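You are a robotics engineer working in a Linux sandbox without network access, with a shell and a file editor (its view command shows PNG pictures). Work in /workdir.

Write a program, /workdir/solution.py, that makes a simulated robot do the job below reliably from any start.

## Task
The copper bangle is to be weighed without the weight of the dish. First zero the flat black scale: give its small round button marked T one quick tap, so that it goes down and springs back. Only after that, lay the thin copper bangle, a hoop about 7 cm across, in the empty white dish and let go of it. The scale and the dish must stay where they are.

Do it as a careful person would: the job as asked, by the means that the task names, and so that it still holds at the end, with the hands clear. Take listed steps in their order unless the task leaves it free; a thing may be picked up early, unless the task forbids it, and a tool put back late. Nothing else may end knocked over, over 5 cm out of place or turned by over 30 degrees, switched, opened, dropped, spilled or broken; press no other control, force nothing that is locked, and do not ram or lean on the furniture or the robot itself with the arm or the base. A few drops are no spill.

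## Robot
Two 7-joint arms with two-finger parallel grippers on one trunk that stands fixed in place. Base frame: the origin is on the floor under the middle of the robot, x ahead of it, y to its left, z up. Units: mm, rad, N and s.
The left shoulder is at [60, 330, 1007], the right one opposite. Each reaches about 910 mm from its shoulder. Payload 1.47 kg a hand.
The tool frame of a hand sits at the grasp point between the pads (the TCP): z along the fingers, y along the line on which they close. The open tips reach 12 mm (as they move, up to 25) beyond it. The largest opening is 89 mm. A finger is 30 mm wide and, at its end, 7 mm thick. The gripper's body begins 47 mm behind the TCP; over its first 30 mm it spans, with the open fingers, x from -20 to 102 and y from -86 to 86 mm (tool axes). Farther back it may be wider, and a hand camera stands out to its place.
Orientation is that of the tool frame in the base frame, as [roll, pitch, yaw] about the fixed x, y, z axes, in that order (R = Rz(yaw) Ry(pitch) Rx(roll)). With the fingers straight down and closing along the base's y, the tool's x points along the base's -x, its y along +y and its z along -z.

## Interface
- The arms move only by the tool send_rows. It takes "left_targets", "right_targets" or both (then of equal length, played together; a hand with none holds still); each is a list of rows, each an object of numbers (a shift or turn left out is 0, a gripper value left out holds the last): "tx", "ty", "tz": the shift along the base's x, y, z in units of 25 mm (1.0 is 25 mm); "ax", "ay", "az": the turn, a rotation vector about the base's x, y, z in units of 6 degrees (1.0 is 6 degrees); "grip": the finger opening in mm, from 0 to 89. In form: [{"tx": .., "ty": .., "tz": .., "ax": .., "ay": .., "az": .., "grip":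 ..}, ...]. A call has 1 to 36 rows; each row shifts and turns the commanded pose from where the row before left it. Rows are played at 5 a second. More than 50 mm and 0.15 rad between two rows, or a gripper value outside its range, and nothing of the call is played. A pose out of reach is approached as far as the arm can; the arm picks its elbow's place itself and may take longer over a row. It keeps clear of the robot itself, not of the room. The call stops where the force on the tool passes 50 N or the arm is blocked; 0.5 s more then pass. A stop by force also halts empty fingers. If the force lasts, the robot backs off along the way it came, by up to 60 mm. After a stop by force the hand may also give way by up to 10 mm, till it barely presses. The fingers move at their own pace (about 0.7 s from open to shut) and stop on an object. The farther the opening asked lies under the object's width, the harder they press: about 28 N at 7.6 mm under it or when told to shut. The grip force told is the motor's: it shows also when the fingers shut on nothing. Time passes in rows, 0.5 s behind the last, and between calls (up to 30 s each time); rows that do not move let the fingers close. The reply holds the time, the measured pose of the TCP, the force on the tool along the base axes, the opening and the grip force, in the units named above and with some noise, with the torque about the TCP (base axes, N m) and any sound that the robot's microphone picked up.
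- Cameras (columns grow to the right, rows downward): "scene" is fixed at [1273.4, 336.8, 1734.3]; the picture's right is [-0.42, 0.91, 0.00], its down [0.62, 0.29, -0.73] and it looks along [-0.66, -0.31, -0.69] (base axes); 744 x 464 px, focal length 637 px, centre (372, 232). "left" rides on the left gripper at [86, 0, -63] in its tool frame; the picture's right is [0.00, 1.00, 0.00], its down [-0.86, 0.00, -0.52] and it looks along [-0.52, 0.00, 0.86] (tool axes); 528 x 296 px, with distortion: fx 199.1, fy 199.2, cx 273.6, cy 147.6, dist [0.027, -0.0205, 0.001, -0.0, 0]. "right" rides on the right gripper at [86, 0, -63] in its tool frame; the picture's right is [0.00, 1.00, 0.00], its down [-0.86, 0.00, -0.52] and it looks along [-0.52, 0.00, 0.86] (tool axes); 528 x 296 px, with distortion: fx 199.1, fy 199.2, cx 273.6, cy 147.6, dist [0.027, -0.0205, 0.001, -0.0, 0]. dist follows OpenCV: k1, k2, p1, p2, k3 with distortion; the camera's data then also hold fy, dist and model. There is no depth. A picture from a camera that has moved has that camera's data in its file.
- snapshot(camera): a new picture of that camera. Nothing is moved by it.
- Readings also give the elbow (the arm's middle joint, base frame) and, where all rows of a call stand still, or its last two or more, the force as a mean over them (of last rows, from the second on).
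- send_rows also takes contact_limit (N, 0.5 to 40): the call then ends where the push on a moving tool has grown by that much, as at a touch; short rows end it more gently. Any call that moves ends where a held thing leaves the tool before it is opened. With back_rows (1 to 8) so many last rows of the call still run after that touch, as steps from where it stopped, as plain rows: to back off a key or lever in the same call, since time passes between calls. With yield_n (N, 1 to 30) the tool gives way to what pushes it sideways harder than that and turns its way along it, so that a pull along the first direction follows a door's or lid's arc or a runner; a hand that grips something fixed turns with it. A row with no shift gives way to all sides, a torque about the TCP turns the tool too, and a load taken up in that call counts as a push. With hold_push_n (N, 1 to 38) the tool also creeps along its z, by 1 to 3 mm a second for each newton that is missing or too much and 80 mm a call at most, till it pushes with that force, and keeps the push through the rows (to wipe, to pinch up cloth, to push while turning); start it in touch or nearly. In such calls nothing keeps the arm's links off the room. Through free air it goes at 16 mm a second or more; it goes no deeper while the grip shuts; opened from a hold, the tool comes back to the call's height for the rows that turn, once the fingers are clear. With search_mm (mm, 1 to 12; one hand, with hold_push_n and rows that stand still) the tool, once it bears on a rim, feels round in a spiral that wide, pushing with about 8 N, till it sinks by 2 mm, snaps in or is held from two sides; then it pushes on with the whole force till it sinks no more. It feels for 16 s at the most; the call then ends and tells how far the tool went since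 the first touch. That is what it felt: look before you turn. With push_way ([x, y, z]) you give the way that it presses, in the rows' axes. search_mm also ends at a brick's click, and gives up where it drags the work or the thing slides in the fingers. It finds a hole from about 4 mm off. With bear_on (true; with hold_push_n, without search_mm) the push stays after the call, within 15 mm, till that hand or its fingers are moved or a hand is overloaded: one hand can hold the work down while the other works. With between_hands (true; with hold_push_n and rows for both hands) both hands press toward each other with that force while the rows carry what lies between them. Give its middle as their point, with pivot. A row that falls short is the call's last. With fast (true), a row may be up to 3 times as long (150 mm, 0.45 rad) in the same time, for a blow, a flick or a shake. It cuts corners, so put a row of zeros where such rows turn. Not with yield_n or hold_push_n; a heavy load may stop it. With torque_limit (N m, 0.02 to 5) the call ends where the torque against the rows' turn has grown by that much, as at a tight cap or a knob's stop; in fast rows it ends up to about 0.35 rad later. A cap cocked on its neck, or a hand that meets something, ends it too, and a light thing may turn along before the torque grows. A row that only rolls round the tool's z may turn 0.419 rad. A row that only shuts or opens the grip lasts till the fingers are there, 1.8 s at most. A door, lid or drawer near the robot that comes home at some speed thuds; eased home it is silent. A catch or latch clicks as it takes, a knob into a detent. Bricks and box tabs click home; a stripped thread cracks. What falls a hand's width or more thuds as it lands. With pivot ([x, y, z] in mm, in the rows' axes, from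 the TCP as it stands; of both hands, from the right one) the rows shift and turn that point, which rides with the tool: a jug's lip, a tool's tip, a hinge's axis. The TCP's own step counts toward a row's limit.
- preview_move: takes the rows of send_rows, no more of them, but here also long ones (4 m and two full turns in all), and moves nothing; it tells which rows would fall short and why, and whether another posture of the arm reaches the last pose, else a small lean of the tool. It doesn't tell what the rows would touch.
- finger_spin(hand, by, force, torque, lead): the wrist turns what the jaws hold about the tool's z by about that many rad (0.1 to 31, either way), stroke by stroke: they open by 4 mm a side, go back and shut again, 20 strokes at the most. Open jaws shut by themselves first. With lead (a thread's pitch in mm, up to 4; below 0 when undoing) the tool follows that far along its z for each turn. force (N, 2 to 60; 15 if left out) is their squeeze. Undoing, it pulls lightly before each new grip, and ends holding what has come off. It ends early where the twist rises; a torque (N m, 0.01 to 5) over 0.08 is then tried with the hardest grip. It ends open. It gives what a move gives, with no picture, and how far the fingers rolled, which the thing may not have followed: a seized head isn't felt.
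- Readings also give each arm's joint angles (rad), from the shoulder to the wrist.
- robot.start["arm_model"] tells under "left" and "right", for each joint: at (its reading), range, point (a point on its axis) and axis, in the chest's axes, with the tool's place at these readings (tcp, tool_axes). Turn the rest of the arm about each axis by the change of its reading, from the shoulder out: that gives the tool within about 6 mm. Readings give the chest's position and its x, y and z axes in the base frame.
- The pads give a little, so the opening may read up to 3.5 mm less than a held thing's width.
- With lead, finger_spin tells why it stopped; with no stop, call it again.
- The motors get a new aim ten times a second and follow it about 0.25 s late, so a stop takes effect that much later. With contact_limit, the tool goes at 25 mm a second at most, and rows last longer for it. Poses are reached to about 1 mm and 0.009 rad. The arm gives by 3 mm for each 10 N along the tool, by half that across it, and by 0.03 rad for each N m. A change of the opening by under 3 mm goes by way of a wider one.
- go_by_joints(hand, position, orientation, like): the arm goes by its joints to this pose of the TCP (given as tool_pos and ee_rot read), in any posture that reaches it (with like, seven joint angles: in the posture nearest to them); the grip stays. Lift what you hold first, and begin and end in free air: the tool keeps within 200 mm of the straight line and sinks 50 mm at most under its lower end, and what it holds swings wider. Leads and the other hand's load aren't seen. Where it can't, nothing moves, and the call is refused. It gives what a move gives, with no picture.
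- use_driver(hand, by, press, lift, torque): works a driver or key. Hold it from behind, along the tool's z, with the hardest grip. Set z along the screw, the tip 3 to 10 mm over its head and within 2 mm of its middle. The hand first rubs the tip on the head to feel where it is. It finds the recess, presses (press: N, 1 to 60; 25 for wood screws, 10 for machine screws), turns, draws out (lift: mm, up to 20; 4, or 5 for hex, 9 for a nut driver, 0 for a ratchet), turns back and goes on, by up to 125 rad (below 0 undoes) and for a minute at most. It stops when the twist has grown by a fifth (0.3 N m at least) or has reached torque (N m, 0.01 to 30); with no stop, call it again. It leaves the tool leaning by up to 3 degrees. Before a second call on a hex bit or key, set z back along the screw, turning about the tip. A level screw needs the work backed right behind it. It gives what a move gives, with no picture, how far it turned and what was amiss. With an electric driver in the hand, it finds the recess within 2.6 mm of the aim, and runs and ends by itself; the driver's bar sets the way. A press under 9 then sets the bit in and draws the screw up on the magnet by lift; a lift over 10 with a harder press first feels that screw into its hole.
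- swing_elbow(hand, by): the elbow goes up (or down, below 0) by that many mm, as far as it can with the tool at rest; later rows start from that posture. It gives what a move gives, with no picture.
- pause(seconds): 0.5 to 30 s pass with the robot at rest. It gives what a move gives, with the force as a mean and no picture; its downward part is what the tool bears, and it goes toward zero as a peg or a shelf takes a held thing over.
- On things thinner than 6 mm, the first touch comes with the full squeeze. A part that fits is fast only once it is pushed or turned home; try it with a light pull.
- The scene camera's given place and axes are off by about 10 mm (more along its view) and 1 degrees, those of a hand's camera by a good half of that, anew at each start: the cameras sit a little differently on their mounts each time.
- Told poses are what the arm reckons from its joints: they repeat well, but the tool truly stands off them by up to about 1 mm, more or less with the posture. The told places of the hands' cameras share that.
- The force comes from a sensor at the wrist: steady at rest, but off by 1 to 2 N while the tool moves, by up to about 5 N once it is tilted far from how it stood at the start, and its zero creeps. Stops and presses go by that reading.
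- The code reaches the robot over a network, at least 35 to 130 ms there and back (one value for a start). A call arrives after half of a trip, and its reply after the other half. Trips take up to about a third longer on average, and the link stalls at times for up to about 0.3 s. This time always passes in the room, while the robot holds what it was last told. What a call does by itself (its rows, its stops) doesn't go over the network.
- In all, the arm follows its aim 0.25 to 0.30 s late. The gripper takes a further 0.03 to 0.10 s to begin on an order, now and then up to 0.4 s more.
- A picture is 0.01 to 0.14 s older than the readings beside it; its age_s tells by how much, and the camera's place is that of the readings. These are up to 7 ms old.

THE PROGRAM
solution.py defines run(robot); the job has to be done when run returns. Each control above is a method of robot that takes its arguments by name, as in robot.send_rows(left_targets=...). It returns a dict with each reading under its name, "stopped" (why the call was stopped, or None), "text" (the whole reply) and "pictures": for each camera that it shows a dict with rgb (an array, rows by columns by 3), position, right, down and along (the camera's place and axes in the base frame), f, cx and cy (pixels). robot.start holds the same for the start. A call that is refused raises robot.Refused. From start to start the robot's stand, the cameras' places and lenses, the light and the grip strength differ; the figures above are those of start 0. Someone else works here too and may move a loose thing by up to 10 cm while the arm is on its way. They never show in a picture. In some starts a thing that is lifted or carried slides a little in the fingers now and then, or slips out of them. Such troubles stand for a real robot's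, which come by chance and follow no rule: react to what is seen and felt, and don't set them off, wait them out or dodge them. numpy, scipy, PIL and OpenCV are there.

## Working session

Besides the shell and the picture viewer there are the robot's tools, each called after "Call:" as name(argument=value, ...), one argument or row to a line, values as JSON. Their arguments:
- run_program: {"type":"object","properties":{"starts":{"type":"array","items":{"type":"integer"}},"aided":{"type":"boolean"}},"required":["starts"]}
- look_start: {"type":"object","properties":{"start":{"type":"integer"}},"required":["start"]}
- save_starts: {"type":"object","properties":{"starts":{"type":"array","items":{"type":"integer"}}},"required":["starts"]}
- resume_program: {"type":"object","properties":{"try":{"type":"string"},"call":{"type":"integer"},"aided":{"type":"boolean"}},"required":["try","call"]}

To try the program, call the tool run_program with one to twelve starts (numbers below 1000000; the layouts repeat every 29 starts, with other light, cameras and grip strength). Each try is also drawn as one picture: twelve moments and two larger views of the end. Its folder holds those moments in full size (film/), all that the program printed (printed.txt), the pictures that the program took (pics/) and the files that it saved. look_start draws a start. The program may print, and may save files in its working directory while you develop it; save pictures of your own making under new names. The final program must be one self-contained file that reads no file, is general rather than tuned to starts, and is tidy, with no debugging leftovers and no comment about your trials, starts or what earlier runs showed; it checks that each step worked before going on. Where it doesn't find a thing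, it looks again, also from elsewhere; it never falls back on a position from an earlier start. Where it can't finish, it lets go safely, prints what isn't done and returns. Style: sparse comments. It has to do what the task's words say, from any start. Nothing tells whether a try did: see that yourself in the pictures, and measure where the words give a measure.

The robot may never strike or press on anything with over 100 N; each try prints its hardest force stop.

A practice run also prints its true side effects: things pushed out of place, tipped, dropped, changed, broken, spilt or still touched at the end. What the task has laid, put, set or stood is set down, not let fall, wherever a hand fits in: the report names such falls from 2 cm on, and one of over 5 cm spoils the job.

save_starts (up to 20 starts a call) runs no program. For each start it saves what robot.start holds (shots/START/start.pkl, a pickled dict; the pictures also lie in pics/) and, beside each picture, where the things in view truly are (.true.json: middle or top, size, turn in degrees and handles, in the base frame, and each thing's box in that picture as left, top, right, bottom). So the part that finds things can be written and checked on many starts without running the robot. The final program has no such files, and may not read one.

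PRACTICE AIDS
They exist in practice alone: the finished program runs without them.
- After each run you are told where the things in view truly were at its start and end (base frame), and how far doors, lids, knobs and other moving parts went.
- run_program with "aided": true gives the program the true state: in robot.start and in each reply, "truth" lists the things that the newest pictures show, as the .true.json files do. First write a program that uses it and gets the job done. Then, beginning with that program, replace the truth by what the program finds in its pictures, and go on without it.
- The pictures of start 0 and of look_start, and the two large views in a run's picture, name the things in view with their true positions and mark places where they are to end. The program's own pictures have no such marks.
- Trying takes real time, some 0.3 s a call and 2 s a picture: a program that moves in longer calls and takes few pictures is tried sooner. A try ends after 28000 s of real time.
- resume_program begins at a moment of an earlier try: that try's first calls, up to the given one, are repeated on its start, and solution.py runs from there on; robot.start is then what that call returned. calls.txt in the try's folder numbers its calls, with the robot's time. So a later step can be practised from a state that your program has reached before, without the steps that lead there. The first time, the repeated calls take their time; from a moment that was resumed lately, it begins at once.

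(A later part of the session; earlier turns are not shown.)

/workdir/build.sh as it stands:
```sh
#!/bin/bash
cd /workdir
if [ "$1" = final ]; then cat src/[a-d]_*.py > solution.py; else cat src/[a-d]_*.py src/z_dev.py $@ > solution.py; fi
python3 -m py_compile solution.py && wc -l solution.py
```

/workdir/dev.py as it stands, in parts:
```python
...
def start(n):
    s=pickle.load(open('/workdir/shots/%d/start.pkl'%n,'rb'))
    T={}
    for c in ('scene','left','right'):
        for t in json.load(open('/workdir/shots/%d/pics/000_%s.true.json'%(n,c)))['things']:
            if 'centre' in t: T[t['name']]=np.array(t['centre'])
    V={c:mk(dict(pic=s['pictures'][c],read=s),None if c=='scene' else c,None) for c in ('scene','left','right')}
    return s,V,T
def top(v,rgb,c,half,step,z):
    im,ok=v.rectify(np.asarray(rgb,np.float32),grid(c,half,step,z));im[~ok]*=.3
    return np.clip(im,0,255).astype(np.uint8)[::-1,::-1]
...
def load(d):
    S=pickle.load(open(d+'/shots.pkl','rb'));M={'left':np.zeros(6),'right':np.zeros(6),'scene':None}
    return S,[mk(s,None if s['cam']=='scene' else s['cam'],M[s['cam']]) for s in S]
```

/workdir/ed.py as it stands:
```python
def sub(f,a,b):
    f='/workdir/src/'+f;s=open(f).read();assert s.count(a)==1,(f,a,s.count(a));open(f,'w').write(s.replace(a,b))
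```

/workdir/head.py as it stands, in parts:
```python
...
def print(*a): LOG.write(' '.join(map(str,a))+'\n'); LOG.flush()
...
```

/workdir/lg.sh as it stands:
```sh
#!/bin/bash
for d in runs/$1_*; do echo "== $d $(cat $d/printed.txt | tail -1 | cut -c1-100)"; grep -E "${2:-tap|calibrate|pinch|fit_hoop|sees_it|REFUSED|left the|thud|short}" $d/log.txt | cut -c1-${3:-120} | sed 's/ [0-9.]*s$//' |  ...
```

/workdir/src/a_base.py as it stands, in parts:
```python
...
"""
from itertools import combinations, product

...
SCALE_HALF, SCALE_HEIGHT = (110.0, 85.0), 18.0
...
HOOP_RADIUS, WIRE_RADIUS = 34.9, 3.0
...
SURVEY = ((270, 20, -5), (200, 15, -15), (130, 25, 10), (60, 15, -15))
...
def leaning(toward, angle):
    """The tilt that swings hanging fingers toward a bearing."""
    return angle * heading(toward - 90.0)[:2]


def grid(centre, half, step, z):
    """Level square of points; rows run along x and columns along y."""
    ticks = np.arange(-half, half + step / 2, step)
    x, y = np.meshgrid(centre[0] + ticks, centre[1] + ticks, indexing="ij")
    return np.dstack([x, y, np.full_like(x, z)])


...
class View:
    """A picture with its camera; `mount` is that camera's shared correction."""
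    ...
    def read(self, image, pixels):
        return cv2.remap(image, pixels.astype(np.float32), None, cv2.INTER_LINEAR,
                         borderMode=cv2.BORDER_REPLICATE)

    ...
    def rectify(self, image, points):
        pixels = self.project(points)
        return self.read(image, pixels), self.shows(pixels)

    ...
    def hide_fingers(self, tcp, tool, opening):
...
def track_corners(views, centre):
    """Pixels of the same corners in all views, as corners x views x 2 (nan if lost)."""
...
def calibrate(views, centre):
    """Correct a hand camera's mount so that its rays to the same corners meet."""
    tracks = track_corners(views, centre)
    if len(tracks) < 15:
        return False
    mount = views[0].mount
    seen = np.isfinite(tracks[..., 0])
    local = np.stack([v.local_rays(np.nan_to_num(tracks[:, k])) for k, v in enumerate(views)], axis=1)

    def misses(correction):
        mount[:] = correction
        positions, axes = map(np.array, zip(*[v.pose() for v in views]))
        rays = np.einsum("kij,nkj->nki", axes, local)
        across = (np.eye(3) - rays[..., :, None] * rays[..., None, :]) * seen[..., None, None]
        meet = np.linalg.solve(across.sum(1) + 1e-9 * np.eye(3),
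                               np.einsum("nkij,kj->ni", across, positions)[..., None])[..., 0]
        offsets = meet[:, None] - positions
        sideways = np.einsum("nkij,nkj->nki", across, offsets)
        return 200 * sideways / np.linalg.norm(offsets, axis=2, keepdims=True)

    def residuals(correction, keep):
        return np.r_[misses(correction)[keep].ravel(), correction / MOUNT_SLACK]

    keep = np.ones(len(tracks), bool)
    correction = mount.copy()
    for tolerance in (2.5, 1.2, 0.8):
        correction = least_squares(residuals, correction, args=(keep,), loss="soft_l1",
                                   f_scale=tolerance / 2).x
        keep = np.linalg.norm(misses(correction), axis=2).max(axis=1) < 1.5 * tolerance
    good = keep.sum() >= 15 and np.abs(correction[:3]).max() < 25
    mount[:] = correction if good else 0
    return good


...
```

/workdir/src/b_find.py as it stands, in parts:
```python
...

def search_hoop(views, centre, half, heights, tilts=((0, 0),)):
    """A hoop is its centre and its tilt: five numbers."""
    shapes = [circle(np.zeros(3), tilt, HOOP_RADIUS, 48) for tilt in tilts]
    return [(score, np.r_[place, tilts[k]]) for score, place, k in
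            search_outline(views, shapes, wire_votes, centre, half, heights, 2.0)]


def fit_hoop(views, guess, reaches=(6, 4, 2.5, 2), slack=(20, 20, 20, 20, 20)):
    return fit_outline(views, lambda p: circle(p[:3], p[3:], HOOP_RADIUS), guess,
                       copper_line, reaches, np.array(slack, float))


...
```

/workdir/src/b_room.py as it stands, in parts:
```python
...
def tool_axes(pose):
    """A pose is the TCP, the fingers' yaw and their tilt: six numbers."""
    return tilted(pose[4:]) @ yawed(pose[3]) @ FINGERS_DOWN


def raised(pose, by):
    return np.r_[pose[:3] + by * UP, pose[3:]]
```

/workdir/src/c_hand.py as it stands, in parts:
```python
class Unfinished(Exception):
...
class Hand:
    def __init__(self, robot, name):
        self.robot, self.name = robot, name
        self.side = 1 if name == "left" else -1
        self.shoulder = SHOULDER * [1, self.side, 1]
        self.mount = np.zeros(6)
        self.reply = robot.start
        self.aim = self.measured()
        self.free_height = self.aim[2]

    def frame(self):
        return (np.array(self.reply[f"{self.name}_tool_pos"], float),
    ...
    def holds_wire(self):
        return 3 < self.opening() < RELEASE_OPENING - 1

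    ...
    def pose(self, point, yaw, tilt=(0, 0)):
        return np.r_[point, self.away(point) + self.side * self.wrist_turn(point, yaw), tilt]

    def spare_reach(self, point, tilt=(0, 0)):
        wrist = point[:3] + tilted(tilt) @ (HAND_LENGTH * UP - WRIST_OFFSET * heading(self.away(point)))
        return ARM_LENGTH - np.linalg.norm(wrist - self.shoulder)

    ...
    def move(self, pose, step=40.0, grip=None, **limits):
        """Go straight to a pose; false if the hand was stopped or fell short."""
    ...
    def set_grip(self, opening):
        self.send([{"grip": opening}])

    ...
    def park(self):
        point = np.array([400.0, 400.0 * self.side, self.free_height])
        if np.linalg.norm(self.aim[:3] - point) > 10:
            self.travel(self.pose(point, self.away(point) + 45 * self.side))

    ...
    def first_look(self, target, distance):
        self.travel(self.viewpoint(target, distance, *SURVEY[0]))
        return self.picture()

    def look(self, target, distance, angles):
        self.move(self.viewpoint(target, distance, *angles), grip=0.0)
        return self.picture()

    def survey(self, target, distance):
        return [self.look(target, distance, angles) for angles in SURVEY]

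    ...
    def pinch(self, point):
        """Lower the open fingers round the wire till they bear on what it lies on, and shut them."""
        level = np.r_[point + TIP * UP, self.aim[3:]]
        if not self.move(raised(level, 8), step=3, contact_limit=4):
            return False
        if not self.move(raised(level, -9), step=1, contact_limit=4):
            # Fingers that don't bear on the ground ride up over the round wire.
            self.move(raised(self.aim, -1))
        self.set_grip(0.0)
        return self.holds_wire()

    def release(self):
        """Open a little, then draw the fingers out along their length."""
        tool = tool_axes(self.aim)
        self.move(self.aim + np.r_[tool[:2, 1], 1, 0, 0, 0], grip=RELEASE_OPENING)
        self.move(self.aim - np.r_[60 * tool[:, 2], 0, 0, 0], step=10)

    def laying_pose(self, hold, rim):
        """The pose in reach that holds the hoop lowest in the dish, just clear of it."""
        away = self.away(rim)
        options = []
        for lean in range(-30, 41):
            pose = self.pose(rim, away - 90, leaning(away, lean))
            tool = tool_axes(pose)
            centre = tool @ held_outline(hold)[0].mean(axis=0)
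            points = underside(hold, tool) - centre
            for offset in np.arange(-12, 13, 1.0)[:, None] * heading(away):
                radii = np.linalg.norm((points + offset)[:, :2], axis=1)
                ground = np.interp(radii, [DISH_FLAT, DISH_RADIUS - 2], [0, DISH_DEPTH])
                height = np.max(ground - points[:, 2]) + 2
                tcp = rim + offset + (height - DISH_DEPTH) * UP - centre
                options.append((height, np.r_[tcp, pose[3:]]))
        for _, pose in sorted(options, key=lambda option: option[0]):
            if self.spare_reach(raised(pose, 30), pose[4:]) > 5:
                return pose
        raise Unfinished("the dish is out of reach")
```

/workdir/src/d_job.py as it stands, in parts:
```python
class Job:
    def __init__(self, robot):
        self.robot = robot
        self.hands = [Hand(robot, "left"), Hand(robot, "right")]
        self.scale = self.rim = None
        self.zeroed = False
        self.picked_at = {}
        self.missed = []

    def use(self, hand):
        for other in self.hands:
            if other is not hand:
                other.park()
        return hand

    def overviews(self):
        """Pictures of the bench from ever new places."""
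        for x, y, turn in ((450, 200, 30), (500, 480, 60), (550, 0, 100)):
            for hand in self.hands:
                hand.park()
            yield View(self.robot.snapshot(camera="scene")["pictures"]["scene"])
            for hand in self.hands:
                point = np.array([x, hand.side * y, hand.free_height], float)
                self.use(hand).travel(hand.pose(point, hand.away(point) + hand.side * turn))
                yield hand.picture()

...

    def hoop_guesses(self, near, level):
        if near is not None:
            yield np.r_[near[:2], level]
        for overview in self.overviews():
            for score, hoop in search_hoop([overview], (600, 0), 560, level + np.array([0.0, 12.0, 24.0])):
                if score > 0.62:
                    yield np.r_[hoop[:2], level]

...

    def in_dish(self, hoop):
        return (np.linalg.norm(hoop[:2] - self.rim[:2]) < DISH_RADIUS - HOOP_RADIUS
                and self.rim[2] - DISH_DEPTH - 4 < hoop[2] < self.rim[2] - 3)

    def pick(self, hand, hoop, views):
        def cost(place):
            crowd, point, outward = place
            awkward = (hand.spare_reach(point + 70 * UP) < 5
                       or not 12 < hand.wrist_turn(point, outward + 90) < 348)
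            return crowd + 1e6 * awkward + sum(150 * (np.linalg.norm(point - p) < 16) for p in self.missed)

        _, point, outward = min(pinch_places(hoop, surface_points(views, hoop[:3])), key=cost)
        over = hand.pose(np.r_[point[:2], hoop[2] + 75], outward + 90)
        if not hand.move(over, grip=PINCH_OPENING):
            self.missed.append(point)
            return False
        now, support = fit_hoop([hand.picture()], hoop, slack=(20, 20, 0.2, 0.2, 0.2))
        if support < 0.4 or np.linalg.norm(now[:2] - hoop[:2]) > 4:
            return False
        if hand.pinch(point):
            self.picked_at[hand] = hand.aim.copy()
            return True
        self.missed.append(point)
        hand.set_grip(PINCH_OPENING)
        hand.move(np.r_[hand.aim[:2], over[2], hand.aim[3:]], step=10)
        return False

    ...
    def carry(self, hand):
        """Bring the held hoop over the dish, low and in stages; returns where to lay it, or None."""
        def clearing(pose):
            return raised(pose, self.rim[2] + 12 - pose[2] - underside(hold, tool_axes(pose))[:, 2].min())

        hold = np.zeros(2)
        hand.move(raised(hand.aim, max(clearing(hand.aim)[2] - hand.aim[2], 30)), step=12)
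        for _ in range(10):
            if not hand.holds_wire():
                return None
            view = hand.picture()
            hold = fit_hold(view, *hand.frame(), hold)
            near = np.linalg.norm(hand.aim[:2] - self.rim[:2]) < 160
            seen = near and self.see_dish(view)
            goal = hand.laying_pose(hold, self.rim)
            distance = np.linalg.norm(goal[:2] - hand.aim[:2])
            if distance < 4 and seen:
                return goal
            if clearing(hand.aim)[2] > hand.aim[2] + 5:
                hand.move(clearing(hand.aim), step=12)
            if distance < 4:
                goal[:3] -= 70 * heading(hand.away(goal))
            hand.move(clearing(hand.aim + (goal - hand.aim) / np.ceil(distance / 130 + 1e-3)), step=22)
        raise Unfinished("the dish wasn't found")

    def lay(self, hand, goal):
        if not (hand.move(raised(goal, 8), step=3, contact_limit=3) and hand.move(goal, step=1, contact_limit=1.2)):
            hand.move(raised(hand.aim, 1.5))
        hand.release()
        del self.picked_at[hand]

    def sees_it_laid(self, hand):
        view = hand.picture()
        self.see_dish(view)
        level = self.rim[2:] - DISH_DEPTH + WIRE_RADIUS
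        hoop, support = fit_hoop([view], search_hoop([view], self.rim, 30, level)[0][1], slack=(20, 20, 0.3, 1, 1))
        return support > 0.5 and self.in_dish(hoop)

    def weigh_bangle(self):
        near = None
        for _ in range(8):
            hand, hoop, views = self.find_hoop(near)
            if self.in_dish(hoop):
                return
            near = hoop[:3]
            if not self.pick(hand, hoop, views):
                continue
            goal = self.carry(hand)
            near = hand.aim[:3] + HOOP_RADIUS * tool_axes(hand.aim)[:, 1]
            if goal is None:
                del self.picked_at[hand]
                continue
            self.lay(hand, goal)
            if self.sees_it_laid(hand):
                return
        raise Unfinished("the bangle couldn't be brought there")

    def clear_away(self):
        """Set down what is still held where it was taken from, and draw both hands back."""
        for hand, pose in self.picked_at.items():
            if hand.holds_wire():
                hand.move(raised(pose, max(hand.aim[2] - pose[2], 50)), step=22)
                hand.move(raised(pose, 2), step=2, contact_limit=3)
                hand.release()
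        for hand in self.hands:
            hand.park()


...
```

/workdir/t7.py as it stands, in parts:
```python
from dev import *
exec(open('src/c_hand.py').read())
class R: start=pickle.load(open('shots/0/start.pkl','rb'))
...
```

View /workdir/runs/012_start29/film.png

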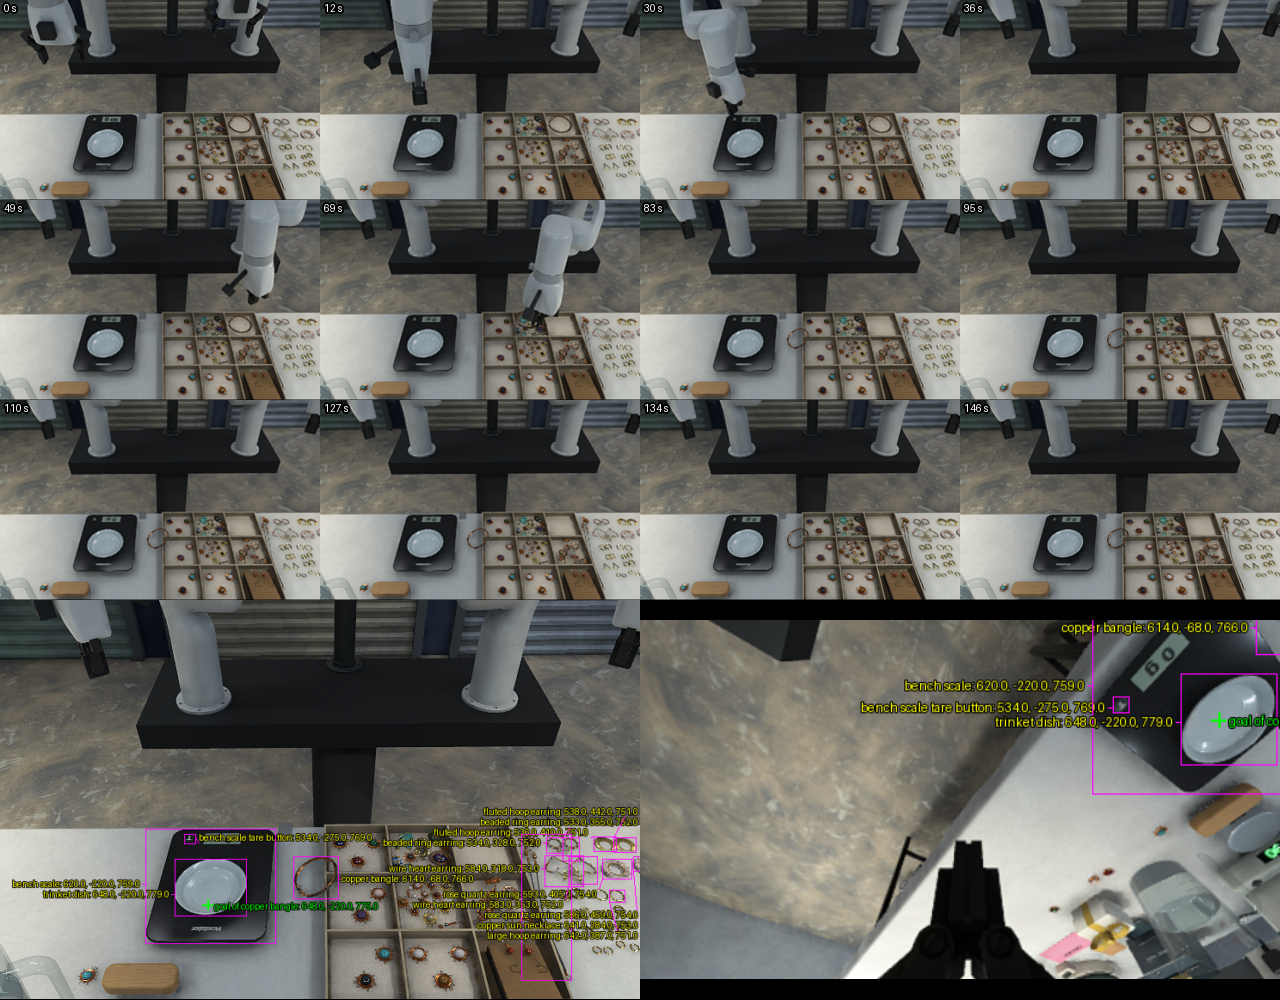

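```bash
cd /workdir && for n in 25 26 27 28 30 31 32; do echo "== $n"; sed -n '/FAULT/,$p' runs/012_start$n/log.txt | grep -E "search_hoop|fit_hoop|calibrate|pinch|pick|fit_hold|sees_it|stopped|go |snap" | awk '/snap/{s=$0; sub(/.*copper bangle.,/,"",s); sub(/\).*/,"",s); if(s!=last){print "   truth" substr(s,1,40)}; last=s; next} / go /{printf "go-%s ", $3; next} {print}' | sed 's/ [0-9.]*s$//; s/  */ /g' | cut -c1-125 | tr '\n' '|'; echo; done
```

```text
== 25
go-l truth [613.0, 191.0, 771.0], 13| search_hoop ((1.00 [615. 193.6 770.5 -32.9 19. ]) (0.90 [587. 161.6 776.5 -12. -20.8]) (0.75 [623. 169.6 794.5 38. 0. ])) | calibrate True mount [-1.5 -1.9 -2.8 -0.4 -0.3 0.1]| search_hoop ((0.84 [613. 191.6 770.5 12. 0. ]) (0.54 [583. 157.6 758.5 -10.4 -6. ]) (0.42 [659. 159.6 746.5 32.9 -19. ])) | fit_hoop ([613.6 190.3 770.3 14.5 -0.8] 0.93) | fit_hoop ([613.7 189.7 770.3 14.5 -0.7] 1.00) |61 se l 100.5 [581.1, 194.7, 796.1] [0.1, 0.0, 0.3] 20.0 ["stopped in row 9 (left hand): the force on the tool changed by as | pinch True [580.7 195.9 771.4]| pick True | truth [616.0, 200.0, 807.0], 28| fit_hold [-1. 28.6] | truth [649.0, 78.0, 822.0], 27| fit_hold [-1.7 29.2] | truth [680.0, -43.0, 822.0], 28| fit_hold [-1.6 29.5] | truth [710.0, -164.0, 825.0], 32| fit_hold [-1.7 29.1] | truth [697.0, -167.0, 777.0], 0| search_hoop ((0.92 [ 697.9 -165.4 777.5 0. 0. ]) (0.22 [ 717.9 -197.4 777.5 0. 0. ]) (0.13 [ 671.9 -197.4 777.5 0. 0. ])) | fit_hoop ([ 697.9 -167.4 777.6 0.6 -1.3] 0.94) | sees_it_laid True |go-l |
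== 26
go-l truth [624.0, 138.0, 768.0], 9| search_hoop ((1.00 [620.7 137.3 753.1 19. 32.9]) (0.69 [576.7 115.3 753.1 -12. 0. ]) (0.66 [594.7 143.3 789.1 -12. -20.8])) | calibrate True mount [ 6.4 0.6 -13.8 -0.9 -0.7 0.8]| search_hoop ((0.83 [624.7 137.3 768.1 0. -12. ]) (0.46 [582.7 153.3 759.1 10.4 -6. ]) (0.45 [622.7 163.3 756.1 0. 12. ])) | fit_hoop ([624. 137.7 766.1 -1.4 -9.2] 0.88) | fit_hoop ([625.1 139.1 766. -1.4 -9.2] 0.79) |62 se l 95.2 [643.9, 111.6, 796.7] [-0.1, 0.2, 0.7] 20.0 ["stopped in row 12 (left hand): the force on the tool changed by as| pinch False [645.1 112.2 770.3]| pick False |go-l truth [623.0, 138.0, 762.0], 5| search_hoop ((1.00 [622. 137.7 765.1 10.4 6. ]) (0.85 [590. 163.7 783.1 -12. -20.8]) (0.74 [580. 113.7 747.1 10.4 -6. ])) | calibrate True mount [ 5.9 0. -13.9 -1. -0.5 1. ]| search_hoop ((0.84 [622. 137.7 762.1 0. 0. ]) (0.49 [584. 159.7 756.1 0. 0. ]) (0.48 [622. 163.7 753.1 0. 12. ])) | fit_hoop ([622.3 136.2 759.8 3.3 5.8] 0.91) | fit_hoop ([622.4 135.8 759.8 3.4 5.8] 0.96) |81 se l 129.7 [594.4, 154.6, 786.6] [-1.2, 0.4, 0.9] 20.0 ["stopped in row 12 (left hand): the force on the tool changed by a| pinch True [595.1 155.2 763.8]| pick True | truth [620.0, 137.0, 802.0], 7| fit_hold [7.2 2.5] | truth [650.0, 32.0, 808.0], 2| fit_hold [7. 0.8] | truth [679.0, -71.0, 810.0], 5| fit_hold [7.3 0.1] | truth [706.0, -172.0, 814.0], 9| fit_hold [7.1 0.2] | truth [707.0, -176.0, 815.0], 10| fit_hold [7.2 0.1] | truth [696.0, -169.0, 777.0], 0| search_hoop ((0.84 [ 695.4 -168. 778.1 0. 0. ]) (0.23 [ 715.4 -198. 778.1 0. 0. ]) (0.16 [ 671.4 -194. 778.1 0. 0. ])) | fit_hoop ([ 695.7 -168.5 778.2 0.9 0. ] 0.92) | sees_it_laid True |go-l |
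== 27
go-l truth [638.0, 78.0, 773.0], 0| search_hoop ((1.00 [637.6 79.7 765.2 6. 10.4]) (0.80 [581.6 119.7 753.2 -12. 0. ]) (0.69 [627.6 125.7 795.2 -38. 0. ])) | calibrate True mount [ 1.1 5. 1.9 -0.6 0.1 -0.1]| search_hoop ((0.83 [637.6 81.7 771.2 0. 0. ]) (0.46 [597.6 121.7 765.2 -32.9 19. ]) (0.45 [627.6 129.7 765.2 19. -32.9])) | fit_hoop ([638. 79.9 772.4 0.2 0.3] 0.84) | fit_hoop ([638.2 79.8 772.4 0.1 0.3] 0.76) |62 se l 96.7 [650.7, 47.7, 796.6] [-0.3, 0.3, 0.6] 19.9 ["stopped in row 12 (left hand): the force on the tool changed by as | pinch True [649.4 48.5 772.3]| pick True | truth [637.0, 76.0, 805.0], 0| fit_hold [ 3. -0.8] | truth [640.0, -75.0, 811.0], 7| fit_hold [ 3.2 -2.6] | truth [706.0, -175.0, 815.0], 16| fit_hold [ 3.3 -2.5] | truth [696.0, -169.0, 777.0], 0| search_hoop ((0.82 [ 698.7 -167.3 778.2 0. 0. ]) (0.15 [ 722.7 -195.3 778.2 0. 0. ]) (0.10 [ 720.7 -137.3 778.2 0. 0. ])) | fit_hoop ([ 698.3 -167.4 778.2 0.7 1.5] 0.93) | sees_it_laid True |go-l |
== 28
go-l go-r truth [654.0, 22.0, 773.0], 0| search_hoop ((0.59 [797.8 32. 746.5 20.8 -12. ]) (0.58 [789.8 10. 782.5 0. 12. ]) (0.55 [723.8 -6. 800.5 -38. 0. ])) |go-r search_hoop ((0.95 [640. 18. 755.5 0. 0. ]) (0.63 [752. 246. 755.5 0. 0. ]) (0.58 [594. 122. 779.5 0. 0. ])) |go-l search_hoop ((1.00 [654. 24. 770.5 6. 10.4]) (0.73 [586. 134. 758.5 -24. 0. ]) (0.66 [632. 132. 794.5 -19. -32.9])) | calibrate True mount [ 1.5 -5.2 -8.4 -0.3 0. 0.1]| search_hoop ((0.81 [654. 24. 770.5 0. 0. ]) (0.40 [620. 26. 746.5 -32.9 -19. ]) (0.38 [620. 74. 749.5 -32.9 -19. ])) | fit_hoop ([654.2 23.7 771.2 0.7 1.3] 0.86) | fit_hoop ([654.5 23.6 771.2 0.7 1.2] 0.82) |70 se l 123.5 [668.5, -7.0, 795.6] [0.1, 0.5, 0.7] 20.0 ["stopped in row 12 (left hand): the force on the tool changed by as | pinch True [668.3 -6.6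 770.5]| pick True | truth [653.0, 20.0, 805.0], 2| fit_hold [ 1. -2.2] | truth [652.0, -105.0, 810.0], 8| fit_hold [ 0.4 -3. ] | truth [708.0, -174.0, 818.0], 19| fit_hold [ 0.3 -3.1] | truth [698.0, -171.0, 777.0], 0| search_hoop ((0.97 [ 699.8 -170.4 777.5 0. 0. ]) (0.16 [ 723.8 -196.4 777.5 0. 0. ]) (0.10 [ 669.8 -140.4 777.5 0. 0. ])) | fit_hoop ([ 699.9 -169.3 777.4 0.1 1.4] 0.93) | sees_it_laid True |go-l |
== 30
go-l go-r truth [673.0, -4.0, 762.0], 16| search_hoop ((0.98 [670.3 1.3 753.1 -12. 0. ]) (0.59 [788.3 61.3 783.1 0. 12. ]) (0.57 [796.3 87.3 747.1 10.4 -6. ])) | calibrate True mount [ 2.7 0. 9.6 0.1 0.5 -0. ]| search_hoop ((0.84 [670.3 -2.7 759.1 -10.4 -6. ]) (0.19 [712.3 27.3 768.1 -38. 0. ]) (0.16 [720.3 -38.7 777.1 -38. 0. ])) | fit_hoop ([671.2 -3.3 760.5 -16. -2.9] 0.95) | fit_hoop ([671.3 -3.3 760.4 -16.1 -2.9] 0.94) |65 se r 113.3 [701.2, -19.6, 793.0] [-0.3, -0.2, 0.6] 20.1 ["stopped in row 9 (right hand): the force on the tool changed by | pinch False [700. -19.1 766.8]| pick False |go-r truth [683.0, 1.0, 752.0], 0| search_hoop ((1.00 [681.2 2.7 747.1 -6. -10.4]) (0.59 [791.2 74.7 765.1 0. 0. ]) (0.51 [687.2 56.7 795.1 -12. -20.8])) | calibrate True mount [ 3. 0.8 9.1 0.3 0.5 -0.1]| search_hoop ((0.90 [681.2 2.7 747.1 -10.4 -6. ]) (0.21 [635.2 24.7 774.1 -38. 0. ]) (0.21 [725.2 52.7 759.1 0. -24. ])) | fit_hoop ([681.5 1.3 750.7 0.2 -0.4] 0.94) | fit_hoop ([681.9 0.6 750.8 0.2 -0.3] 0.93) |84 se r 142.9 [648.8, 1.3, 775.1] [-0.2, 0.1, 0.9] 20.1 ["stopped in row 12 (right hand): the force on the tool changed by as| pinch True [648.1 1.3 750.5]| pick True | truth [682.0, 3.0, 805.0], 2| fit_hold [3.3 1.7] | truth [690.0, -57.0, 809.0], 5| fit_hold [3.8 2.1] | truth [698.0, -116.0, 811.0], 6| fit_hold [3.2 1.4] | truth [694.0, -119.0, 777.0], 0| search_hoop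 ((0.85 [ 692.4 -117.9 778.1 0. 0. ]) (0.16 [ 674.4 -141.9 778.1 0. 0. ]) (0.09 [ 714.4 -149.9 778.1 0. 0. ])) | fit_hoop ([ 692.5 -118. 778.1 0.9 1.2] 0.93) | sees_it_laid True |go-r |
== 31
go-l go-r truth [642.0, -57.0, 762.0], 16| search_hoop ((0.50 [ 549.4 -182.4 800.8 0. -38. ]) (0.38 [ 541.4 -134.4 788.8 0. -12. ]) (0.38 [ 771.4 -240.4 800.8 19. 32.9|go-r search_hoop ((0.58 [800. 274. 779.8 0. 0. ]) (0.57 [710. 282. 755.8 0. 0. ]) (0.54 [566. 188. 755.8 0. 0. ])) |go-l search_hoop ((0.65 [426. 378. 755.8 0. 0. ]) (0.62 [572. 140. 767.8 0. 0. ]) (0.61 [426. 554. 779.8 0. 0. ])) |go-l search_hoop ((0.54 [536. 386. 800.8 20.8 12. ]) (0.52 [542. 424. 788.8 -6. 10.4]) (0.50 [532. 354. 782.8 0. 38. ])) |go-l go-r search_hoop ((0.57 [734. 24. 767.8 0. 0. ]) (0.56 [428. 128. 755.8 0. 0. ]) (0.55 [528. 16. 779.8 0. 0. ])) |go-r search_hoop ((0.61 [800. 274. 779.8 0. 0. ]) (0.57 [714. 274. 767.8 0. 0. ]) (0.55 [566. 188. 755.8 0. 0. ])) |go-l search_hoop ((0.52 [554. 414. 779.8 0. 0. ]) (0.48 [618. 530. 767.8 0. 0. ]) (0.47 [488. 470. 779.8 0. 0. ])) |go-l go-r search_hoop ((0.52 [ 832. -518. 779.8 0. 0. ]) (0.48 [ 944. -522. 767.8 0. 0. ]) (0.47 [ 924. -518. 779.8 0. 0. ]))|go-r search_hoop ((0.58 [710. 282. 755.8 0. 0. ]) (0.56 [800. 274. 779.8 0. 0. ]) (0.54 [532. 154. 755.8 0. 0. ])) |go-l search_hoop ((0.96 [642. -56. 755.8 0. 0. ]) (0.59 [738. 28. 767.8 0. 0. ]) (0.52 [538. 26. 779.8 0. 0. ])) |go-l go-r search_hoop ((1.00 [640. -58. 770.8 -20.8 -12. ]) (0.59 [740. 14. 782.8 0. 12. ]) (0.48 [ 542. -168. 794.8 -12. -20| calibrate True mount [-0.5 0.7 -1.7 0.2 -0.1 0.6]| search_hoop ((0.87 [638. -56. 761.8 -20.8 -12. ]) (0.19 [686. -96. 758.8 38. 0. ]) (0.19 [686. -26. 773.8 -38. 0. ])) | fit_hoop ([639.8 -56.4 762.3 -17.3 -4.3] 0.96) | fit_hoop ([640.4 -56.4 762.3 -17.3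 -4.2] 0.91) |93 se r 162.9 [663.7, -77.7, 793.4] [-0.5, 0.4, 0.7] 20.0 ["stopped in row 15 (right hand): the force on the tool changed by | pinch True [665. -76.5 770.9]| pick True | truth [634.0, -62.0, 799.0], 17| fit_hold [ 8.3 15. ] | truth [648.0, -162.0, 813.0], 15| fit_hold [ 9.2 14.3] | truth [645.0, -170.0, 777.0], 0| search_hoop ((0.94 [ 643.9 -168.2 777.8 0. 0. ]) (0.14 [ 619.9 -174.2 777.8 0. 0. ]) (0.13 [ 625.9 -200.2 777.8 0. 0. ])) | fit_hoop ([ 643.8 -169.9 777.7 -0.3 -0.6] 0.88) | sees_it_laid True |go-r |
== 32
go-l go-r truth [702.0, -149.0, 788.0], 17| search_hoop ((0.77 [ 699.5 -148.1 789.6 20.8 -12. ]) (0.40 [ 593.5 -134.1 789.6 0. -12. ]) (0.40 [ 595.5 -174.1 783.6 0. -12| calibrate True mount [ 6.6 -1. -2.8 -0.4 -0.2 0.8]| search_hoop ((0.71 [ 699.5 -148.1 786.6 24. 0. ]) (0.18 [ 749.5 -110.1 774.6 -32.9 19. ]) (0.18 [ 669.5 -182.1 801.6 19. -32| fit_hoop ([ 701.3 -147.5 787.9 17.6 -3.3] 0.88) | fit_hoop ([ 701.2 -147.5 787.8 17.6 -3.3] 0.91) | pinch True [ 715.1 -118.9 798.3]| pick True | truth [704.0, -149.0, 818.0], 15| fit_hold [10.7 -2.2] | truth [702.0, -163.0, 814.0], 14| fit_hold [10.9 -1.2] | truth [699.0, -165.0, 777.0], 0| search_hoop ((0.94 [ 700.5 -165.2 778.6 0. 0. ]) (0.17 [ 676.5 -173.2 778.6 0. 0. ]) (0.11 [ 668.5 -151.2 778.6 0. 0. ])) | fit_hoop ([ 699.8 -164.2 778.6 1.6 0.5] 0.93) | sees_it_laid True |go-r |
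```

```bash
cd /workdir && for d in runs/011_* runs/012_start3[01]; do echo -n "${d#runs/} "; tac $d/log.txt | awk '/laying_pose/{print; exit} {print}' | tac | grep -E "laying_pose|^[0-9]+ se" | head -4 | sed 's/^[0-9]* se [lr] [0-9.]*//; s/  */ /g; s/laying_pose//; s/ 0.[0-9]s//; s/"stopped in row.*/STOP/' | tr '\n' '|'; echo; done
```

```text
011_start120001   [ 676.8 -152.2 804.7 232. -9.9 -12.6]| [676.1, -151.9, 811.8] [0.1, -0.1, -0.3] 8.7 | [676.7, -151.7, 804.0] [0.5, -0.7, -0.3] 8.7 | [676.9, -152.3, 805.0] [0.3, 0.1, -0.2] 13.7 |
011_start130002   [ 676.9 -153. 804.9 231.9 -9.9 -12.6]| [676.5, -151.8, 811.9] [-0.6, 0.2, 0.0] 8.9 | [676.5, -152.1, 804.6] [-0.8, 0.3, 0.3] 8.9 | [677.0, -152.7, 806.1] [-0.5, 0.1, 0.3] 13.5 |
011_start140003   [ 677.9 -152.2 804.4 232. -10.5 -13.4]| [678.5, -152.1, 812.1] [-0.2, 0.2, -0.5] 8.8 | [678.5, -152.3, 804.6] [-0.5, 0.4, -0.5] 8.8 | [679.3, -152.6, 806.2] [-0.2, 0.3, 1.1] 13.7 |
011_start150004   [ 678.4 -104.1 804.5 234.9 -5.7 -8.2]| [678.8, -104.6, 812.4] [-0.1, 0.0, -0.2] 8.6 | [678.6, -104.2, 804.3] [0.3, -0.2, 0.1] 8.6 | [679.5, -105.1, 805.6] [0.1, -0.3, 0.5] 13.7 |
011_start160005   [ 629.6 -200.6 804.7 227. -10.2 -11. ]| [629.0, -200.8, 812.1] [0.0, 0.4, 0.0] 8.9 | [629.2, -201.0, 805.1] [-0.1, 0.4, 0.1] 8.9 | [629.4, -201.5, 805.7] [-0.2, 0.5, 0.4] 13.7 |
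011_start170006   [ 628.3 -200.3 804.3 227. -10.2 -11. ]| [628.7, -200.4, 813.1] [-0.3, 0.2, -0.1] 8.7 | [628.3, -200.6, 804.7] [-0.3, -0.1, 0.1] 8.7 | [629.1, -201.1, 805.9] [-0.1, 0.3, 0.1] 13.6 |
011_start2900   [ 628.3 -201.2 804.5 226.9 -10.2 -11. ]| [627.9, -200.9, 813.4] [0.1, 0.0, -0.2] 9.0 | [628.0, -200.7, 804.9] [0.1, 0.0, -0.1] 9.0 | [628.9, -201.9, 806.4] [-0.3, 0.1, 0.3] 14.0 |
011_start29000   [ 629.3 -201.6 804.2 227. -10.2 -11. ]| [628.8, -201.1, 812.5] [0.1, -0.2, -0.5] 8.8 | [629.0, -201.5, 804.1] [-0.2, 0.0, -0.5] 8.8 | [630.2, -202.1, 805.9] [-0.6, -0.2, 0.6] 14.1 |
011_start58008   [ 628.8 -202.5 804.5 226.9 -10.3 -11. ]| [628.4, -202.5, 813.5] [0.5, 0.1, 0.4] 9.0 | [628.2, -202.3, 805.1] [0.7, -0.1, 0.2] 9.0 | [629.4, -203.2, 806.5] [0.5, 0.0, 0.7] 13.7 |
011_start5808   [ 628.6 -203.2 804.3 226.8 -10.3 -10.9]| [628.0, -203.2, 812.9] [-0.3, -0.3, 0.3] 9.0 | [628.1, -203.2, 804.8] [0.0, -0.3, 0.0] 9.0 | [628.7, -203.6, 805.5] [0.0, -0.4, 0.3] 13.4 |
011_start87012   [ 628. -200.9 804.6 226.9 -10.2 -11. ]| [628.1, -200.3, 813.2] [-0.3, -0.4, 0.1] 8.8 | [628.4, -200.5, 805.0] [-0.6, 0.2, 0.1] 8.8 | [628.8, -201.5, 807.3] [0.0, -0.2, 1.6] 13.7 |
011_start8712   [ 628.9 -200.9 804.5 227. -10.2 -11. ]| [629.2, -201.7, 813.1] [0.0, 0.0, -0.2] 8.8 | [629.1, -201.5, 805.2] [0.1, 0.2, 0.0] 8.8 | [630.3, -201.7, 805.7] [-0.1, 0.3, -0.2] 13.7 |
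012_start30   [ 669.7 -128.7 811.9 -71.7 -1.3 3.8]| [669.1, -129.2, 819.6] [0.4, 0.0, -0.1] 8.2 | [669.3, -128.9, 811.6] [0.1, -0.1, -0.2] 8.2 | [670.0, -129.5, 812.6] [0.0, 0.0, 0.1] 14.5 |
012_start31   [ 616.6 -178.8 812.2 -74.7 1.8 -6.8]| [615.3, -179.5, 820.4] [-0.4, 0.3, 0.0] 4.8 | [615.4, -179.4, 811.7] [-0.3, 0.1, -0.4] 4.8 | [615.4, -179.2, 812.7] [-0.3, 0.3, 0.3] 14.0 |
```

```bash
cd /workdir && cat dev.py | head -40; cat > t9.py <<'EOF'
from dev import *
import pickle, time
np.set_printoptions(precision=1, suppress=True, linewidth=200)
for n, idx in ((29,(19,20,22,28,29)),(31,(20,21,23)),(28,(19,)),(27,(8,))):
    sh = pickle.load(open(f'runs/012_start{n}/shots.pkl','rb'))
    for i in idx:
        s = sh[i]; v = View(s['pic'])
        if s['cam']!='scene':
            r=s['read']; c=s['cam']
            v.hide_fingers(np.array(r[c+'_tool_pos']), Rotation.from_euler('xyz', r[c+'_ee_rot']).as_matrix(), r[c+'_gripper_width'])
        tr_=[t['centre'] for t in s['truth'] if t['name']=='copper bangle']
        for name,h,tl in (('flat',[0,12,24],[(0,0)]),('tilt',[-4,4,12,20,28],[(0,0)]+[leaning(t,22) for t in range(0,360,45)])):
            t=time.time()
            res=search_hoop([v],(600,0),560,756+np.array(h,float),tl)
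            print(n,i,s['cam'],tr_,name,' '.join('%.2f %s'%(a,b[:2]) for a,b in res),'%.1f'%(time.time()-t))
EOF
python3 t9.py
```

```text
import pickle,glob,time,sys,json
for f in sorted(glob.glob('/workdir/src/[ab]_*.py')): exec(open(f).read())
np.set_printoptions(precision=1,suppress=True,linewidth=170)
def mk(sh,hand,mount):
    v=View(sh['pic'],mount);r=sh['read']
    if hand: v.hide_fingers(np.array(r[hand+'_tool_pos']),Rotation.from_euler('xyz',r[hand+'_ee_rot']).as_matrix(),r[hand+'_gripper_width'])
    return v
def tr(sh,name):
    for t in sh['truth']:
        if t['name']==name and 'centre' in t: return np.array(t['centre'])
def start(n):
    s=pickle.load(open('/workdir/shots/%d/start.pkl'%n,'rb'))
    T={}
    for c in ('scene','left','right'):
        for t in json.load(open('/workdir/shots/%d/pics/000_%s.true.json'%(n,c)))['things']:
            if 'centre' in t: T[t['name']]=np.array(t['centre'])
    V={c:mk(dict(pic=s['pictures'][c],read=s),None if c=='scene' else c,None) for c in ('scene','left','right')}
    return s,V,T
def top(v,rgb,c,half,step,z):
    im,ok=v.rectify(np.asarray(rgb,np.float32),grid(c,half,step,z));im[~ok]*=.3
    return np.clip(im,0,255).astype(np.uint8)[::-1,::-1]
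def save(ims,k,name='pics/a.png'):
    ims=[np.dstack([i]*3) if i.ndim==2 else i for i in ims]
    while len(ims)%k: ims.append(ims[0]*0)
    cv2.imwrite('/workdir/'+name,np.vstack([np.hstack(ims[i:i+k]) for i in range(0,len(ims),k)])[...,::-1])
def load(d):
    S=pickle.load(open(d+'/shots.pkl','rb'));M={'left':np.zeros(6),'right':np.zeros(6),'scene':None}
    return S,[mk(s,None if s['cam']=='scene' else s['cam'],M[s['cam']]) for s in S]
29 19 scene [[614.0, -68.0, 766.0]] flat 0.56 [502.  94.] 0.56 [762. 216.] 0.54 [604. 126.] 0.6
29 19 scene [[614.0, -68.0, 766.0]] tilt 0.82 [584. -60.] 0.67 [526. 130.] 0.63 [560. 108.] 1.2
29 20 left [[614.0, -68.0, 766.0]] flat 0.72 [432. 366.] 0.60 [418. 338.] 0.57 [402. 294.] 0.4
29 20 left [[614.0, -68.0, 766.0]] tilt 0.89 [430. 358.] 0.73 [406. 316.] 0.72 [524. 114.] 1.3
29 22 right [[614.0, -68.0, 766.0]] flat 0.71 [668. 204.] 0.59 [812. 206.] 0.58 [722. -26.] 0.4
29 22 right [[614.0, -68.0, 766.0]] tilt 0.82 [620. -64.] 0.79 [426. 108.] 0.72 [538. 108.] 1.1
29 28 left [[614.0, -68.0, 766.0]] flat 0.57 [566. 108.] 0.57 [738. -20.] 0.53 [628. -20.] 0.5
29 28 left [[614.0, -68.0, 766.0]] tilt 0.76 [616. -68.] 0.64 [556. 118.] 0.60 [608. 110.] 1.1
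29 29 right [[614.0, -68.0, 766.0]] flat 0.72 [1068. -104.] 0.69 [1090. -112.] 0.56 [730. -12.] 0.4
29 29 right [[614.0, -68.0, 766.0]] tilt 0.75 [614. -68.] 0.71 [1076. -108.] 0.65 [576.  86.] 1.2
31 20 scene [[642.0, -57.0, 762.0]] flat 0.59 [800. 274.] 0.57 [710. 282.] 0.54 [566. 188.] 0.4
31 20 scene [[642.0, -57.0, 762.0]] tilt 0.99 [638. -32.] 0.64 [544. 138.] 0.63 [630. 152.] 1.2
31 21 left [[642.0, -57.0, 762.0]] flat 0.62 [580. 140.] 0.62 [436. 556.] 0.62 [420. 346.] 0.4
31 21 left [[642.0, -57.0, 762.0]] tilt 0.94 [640. -48.] 0.84 [616. -30.] 0.81 [432. 376.] 1.2
31 23 right [[642.0, -57.0, 762.0]] flat 0.57 [732.  26.] 0.56 [424. 128.] 0.54 [526.  18.] 0.6
31 23 right [[642.0, -57.0, 762.0]] tilt 0.91 [646. -54.] 0.72 [426. 126.] 0.68 [532. 144.] 1.2
28 19 scene [[654.0, 22.0, 773.0]] flat 0.96 [640.  18.] 0.63 [752. 244.] 0.58 [592. 122.] 0.5
28 19 scene [[654.0, 22.0, 773.0]] tilt 0.96 [638.  20.] 0.68 [590. 122.] 0.64 [754. 242.] 1.2
27 8 scene [[597.0, 250.0, 756.0]] flat 0.85 [574. 244.] 0.60 [596. 158.] 0.58 [702. 258.] 0.4
27 8 scene [[597.0, 250.0, 756.0]] tilt 0.86 [582. 238.] 0.63 [662. 278.] 0.62 [674. 158.] 1.3
```

```bash
cd /workdir && cat > t10.py <<'EOF'
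from dev import *
S,V=load('runs/012_start29')
v=V[18]; rgb=S[18]['pic']['rgb']
vote=top(v,rgb,np.array([614,-68,766.]),100,200/295,766.)
red,ok=v.rectify(v.red,grid(np.array([614,-68,766.]),100,200/295,766.)); red=np.clip(128+red*500,0,255).astype(np.uint8)[::-1,::-1]
cv2.imwrite('pics/a.png',np.hstack([np.asarray(rgb),vote[:296],np.dstack([red[:296]]*3)])[...,::-1])
tl=[(0,0)]+[leaning(t,22) for t in range(0,360,45)]
bad=0
for n in range(40):
    s,VV,T=start(n)
    if 'copper bangle' not in T: continue
    res=search_hoop([VV['scene']],(600,0),560,756+np.array([-4,4,12,20,28.]),tl)
    e=[np.linalg.norm(b[:2]-T['copper bangle'][:2]) for a,b in res]
    print(n,'%.2f/%.0f %.2f'%(res[0][0],e[0],res[1][0]),end=' | ')
EOF
python3 t10.py
```

```text
0 0.91/53 0.67 | 1 0.93/14 0.71 | 2 0.95/15 0.75 | 3 0.95/9 0.74 | 4 0.89/28 0.67 | 5 0.92/21 0.63 | 6 0.72/12 0.65 | 7 0.96/12 0.66 | 8 0.94/7 0.74 | 9 0.96/24 0.67 | 10 0.93/15 0.72 | 11 0.94/6 0.71 | 12 0.96/21 0.71 | 13 0.89/26 0.74 | 14 0.96/9 0.67 | 15 0.93/16 0.71 | 16 0.96/7 0.76 | 17 0.96/14 0.69 | 18 0.97/30 0.65 | 19 0.82/10 0.71 | 20 0.97/23 0.72 | 21 0.94/15 0.69 | 22 0.94/21 0.77 | 23 0.91/26 0.71 | 24 0.92/6 0.74 | 25 0.94/9 0.69 | 26 0.94/17 0.68 | 27 0.83/19 0.63 | 28 0.95/17 0.72 | 29 0.94/18 0.69 | 30 0.88/12 0.73 | 31 0.94/22 0.66 | 32 0.96/6 0.64 | 33 0.95/2 0.75 | 34 0.85/19 0.68 | 35 0.79/28 0.76 | 36 0.96/21 0.68 | 37 0.97/28 0.67 | 38 0.92/16 0.68 | 39 0.94/20 0.71 | 
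```

View /workdir/pics/a.png

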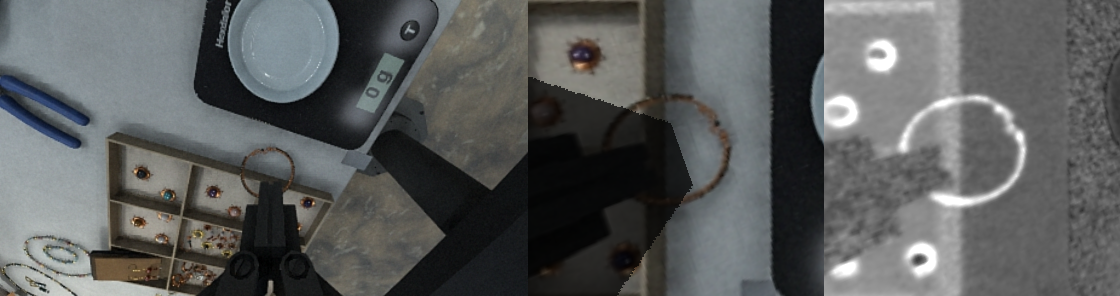

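```bash
cd /workdir && cat > e1.py <<'EOF'
from ed import sub
sub('a_base.py', 'from itertools import combinations, product', 'from itertools import product')
sub('b_find.py', '''def search_hoop(views, centre, half, heights, tilts=((0, 0),)):
    """A hoop is its centre and its tilt: five numbers."""
    shapes''', '''def search_hoop(views, centre, half, heights, leans=()):
    """A hoop is its centre and its tilt: five numbers."""
    tilts = [(0, 0)] + [leaning(toward, angle) for angle in leans for toward in range(0, 360, 30)]
    shapes''')
sub('d_job.py', '''        self.missed = []
''', '''        self.missed = []
        self.trail = []
''')
s = open('src/d_job.py').read()
a, b = s.index('    def hoop_guesses'), s.index('    def in_dish')
s = s[:a] + '''    def hoop_guesses(self, level):
        """Where the bangle was of late, then whatever looks like it from afar."""
        for point in self.trail[:-3:-1]:
            yield np.r_[point[:2], level]
        heights = level + np.arange(-4, 29, 8.0)
        for overview in self.overviews():
            for score, hoop in search_hoop([overview], (600, 0), 560, heights, leans=[22]):
                if score > 0.68:
                    yield np.r_[hoop[:2], level]

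    def find_hoop(self):
        """Find and measure the bangle; returns the hand for it, the hoop and the views of it."""
        level = self.scale[2] - SCALE_HEIGHT + 6
        heights, leans = level + np.arange(-9, 46, 3.0), [12, 24, 38]
        for target in self.hoop_guesses(level):
            hand = max(self.hands, key=lambda h: min(h.spare_reach(target), h.spare_reach(self.rim) + 190))
            if hand.spare_reach(target) < -50:
                continue
            first = self.use(hand).first_look(target, 260)
            score, hoop = search_hoop([first], target, 120, heights[::2], leans)[0]
            if 0.55 < score < 0.75:
                first = hand.look(np.r_[hoop[:2], level], 260, SURVEY[1])
                score, hoop = search_hoop([first], hoop, 60, heights[::2], leans)[0]
            if score < 0.7:
                continue
            target = np.r_[hoop[:2], level]
            views = [first] + hand.survey(target, 175)
            calibrate(views, target)
            score, hoop = search_hoop(views, target, 50, heights, leans)[0]
            hoop, support = fit_hoop(views, hoop)
            if score > 0.6 and support > 0.55:
                self.trail = [hoop[:3]]
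                return hand, hoop, views
        raise Unfinished("the bangle wasn't found")

''' + s[b:]
open('src/d_job.py', 'w').write(s)
sub('d_job.py', '''        for _ in range(10):
            if not hand.holds_wire():
''', '''        for _ in range(10):
            self.trail.append(hand.aim[:3] + HOOP_RADIUS * tool_axes(hand.aim)[:, 1])
            if not hand.holds_wire():
''')
sub('d_job.py', '''        near = None
        for _ in range(8):
            hand, hoop, views = self.find_hoop(near)
            if self.in_dish(hoop):
                return
            near = hoop[:3]
            if not self.pick(hand, hoop, views):
                continue
            goal = self.carry(hand)
            near = hand.aim[:3] + HOOP_RADIUS * tool_axes(hand.aim)[:, 1]
            if goal is None:
                del self.picked_at[hand]
                continue
            self.lay(hand, goal)
            if self.sees_it_laid(hand):
                return
''', '''        for _ in range(8):
            hand, hoop, views = self.find_hoop()
            if self.in_dish(hoop):
                return
            if not self.pick(hand, hoop, views):
                continue
            goal = self.carry(hand)
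            if goal is None:
                continue
            self.lay(hand, goal)
            if self.sees_it_laid(hand):
                return
''')
sub('d_job.py', '''        hand.release()
        del self.picked_at[hand]
''', '''        hand.release()
''')
sub('d_job.py', '''        self.picked_at = {}
''', '')
sub('d_job.py', '''            self.picked_at[hand] = hand.aim.copy()
            return True
''', '''            return True
''')
sub('d_job.py', '''        for hand, pose in self.picked_at.items():
            if hand.holds_wire():
                hand.move(raised(pose, max(hand.aim[2] - pose[2], 50)), step=22)
                hand.move(raised(pose, 2), step=2, contact_limit=3)
                hand.release()
        for hand in self.hands:
            hand.park()
''', '''        for hand in self.hands:
            hand.put_back()
        for hand in self.hands:
            hand.park()
''')
sub('c_hand.py', '''        self.free_height = self.aim[2]
''', '''        self.free_height = self.aim[2]
        self.picked_at = None
''')
sub('c_hand.py', '''        self.set_grip(0.0)
        return self.holds_wire()
''', '''        self.set_grip(0.0)
        self.picked_at = self.aim.copy()
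        return self.holds_wire()
''')
sub('c_hand.py', '''        self.move(self.aim - np.r_[60 * tool[:, 2], 0, 0, 0], step=10)
''', '''        self.move(self.aim - np.r_[60 * tool[:, 2], 0, 0, 0], step=10)
        self.picked_at = None

    def put_back(self):
        if self.picked_at is not None and self.holds_wire():
            self.move(raised(self.picked_at, max(self.aim[2] - self.picked_at[2], 50)), step=22)
            self.move(raised(self.picked_at, 2), step=2, contact_limit=3)
            self.release()
''')
sub('a_base.py', '''    tracks = track_corners(views, centre)
    if len(tracks) < 15:
        return False
    mount = views[0].mount
''', '''    tracks = track_corners(views, centre)
    if len(tracks) < 15:
        return
    mount = views[0].mount
    before = mount.copy()
''')
sub('a_base.py', '''    correction = mount.copy()
    for tolerance''', '''    correction = before
    for tolerance''')
sub('a_base.py', '''    mount[:] = correction if good else 0
    return good
''', '''    mount[:] = correction if good else before
''')
EOF
python3 e1.py && grep -n "def search_hoop" -A8 src/b_find.py && ./build.sh && awk 'length>110{print FILENAME": "FNR": "length}' src/[a-d]_*.py
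```

```text
105:def search_hoop(views, centre, half, heights, leans=()):
106-    """A hoop is its centre and its tilt: five numbers."""
107-    tilts = [(0, 0)] + [leaning(toward, angle) for angle in leans for toward in range(0, 360, 30)]
108-    shapes = [circle(np.zeros(3), tilt, HOOP_RADIUS, 48) for tilt in tilts]
109-    return [(score, np.r_[place, tilts[k]]) for score, place, k in
110-            search_outline(views, shapes, wire_votes, centre, half, heights, 2.0)]
111-
112-
113-def fit_hoop(views, guess, reaches=(6, 4, 2.5, 2), slack=(20, 20, 20, 20, 20)):
911 solution.py
src/a_base.py: 251: 117
src/b_find.py: 42: 111
src/d_job.py: 39: 112
src/d_job.py: 174: 116
src/d_job.py: 182: 115
```

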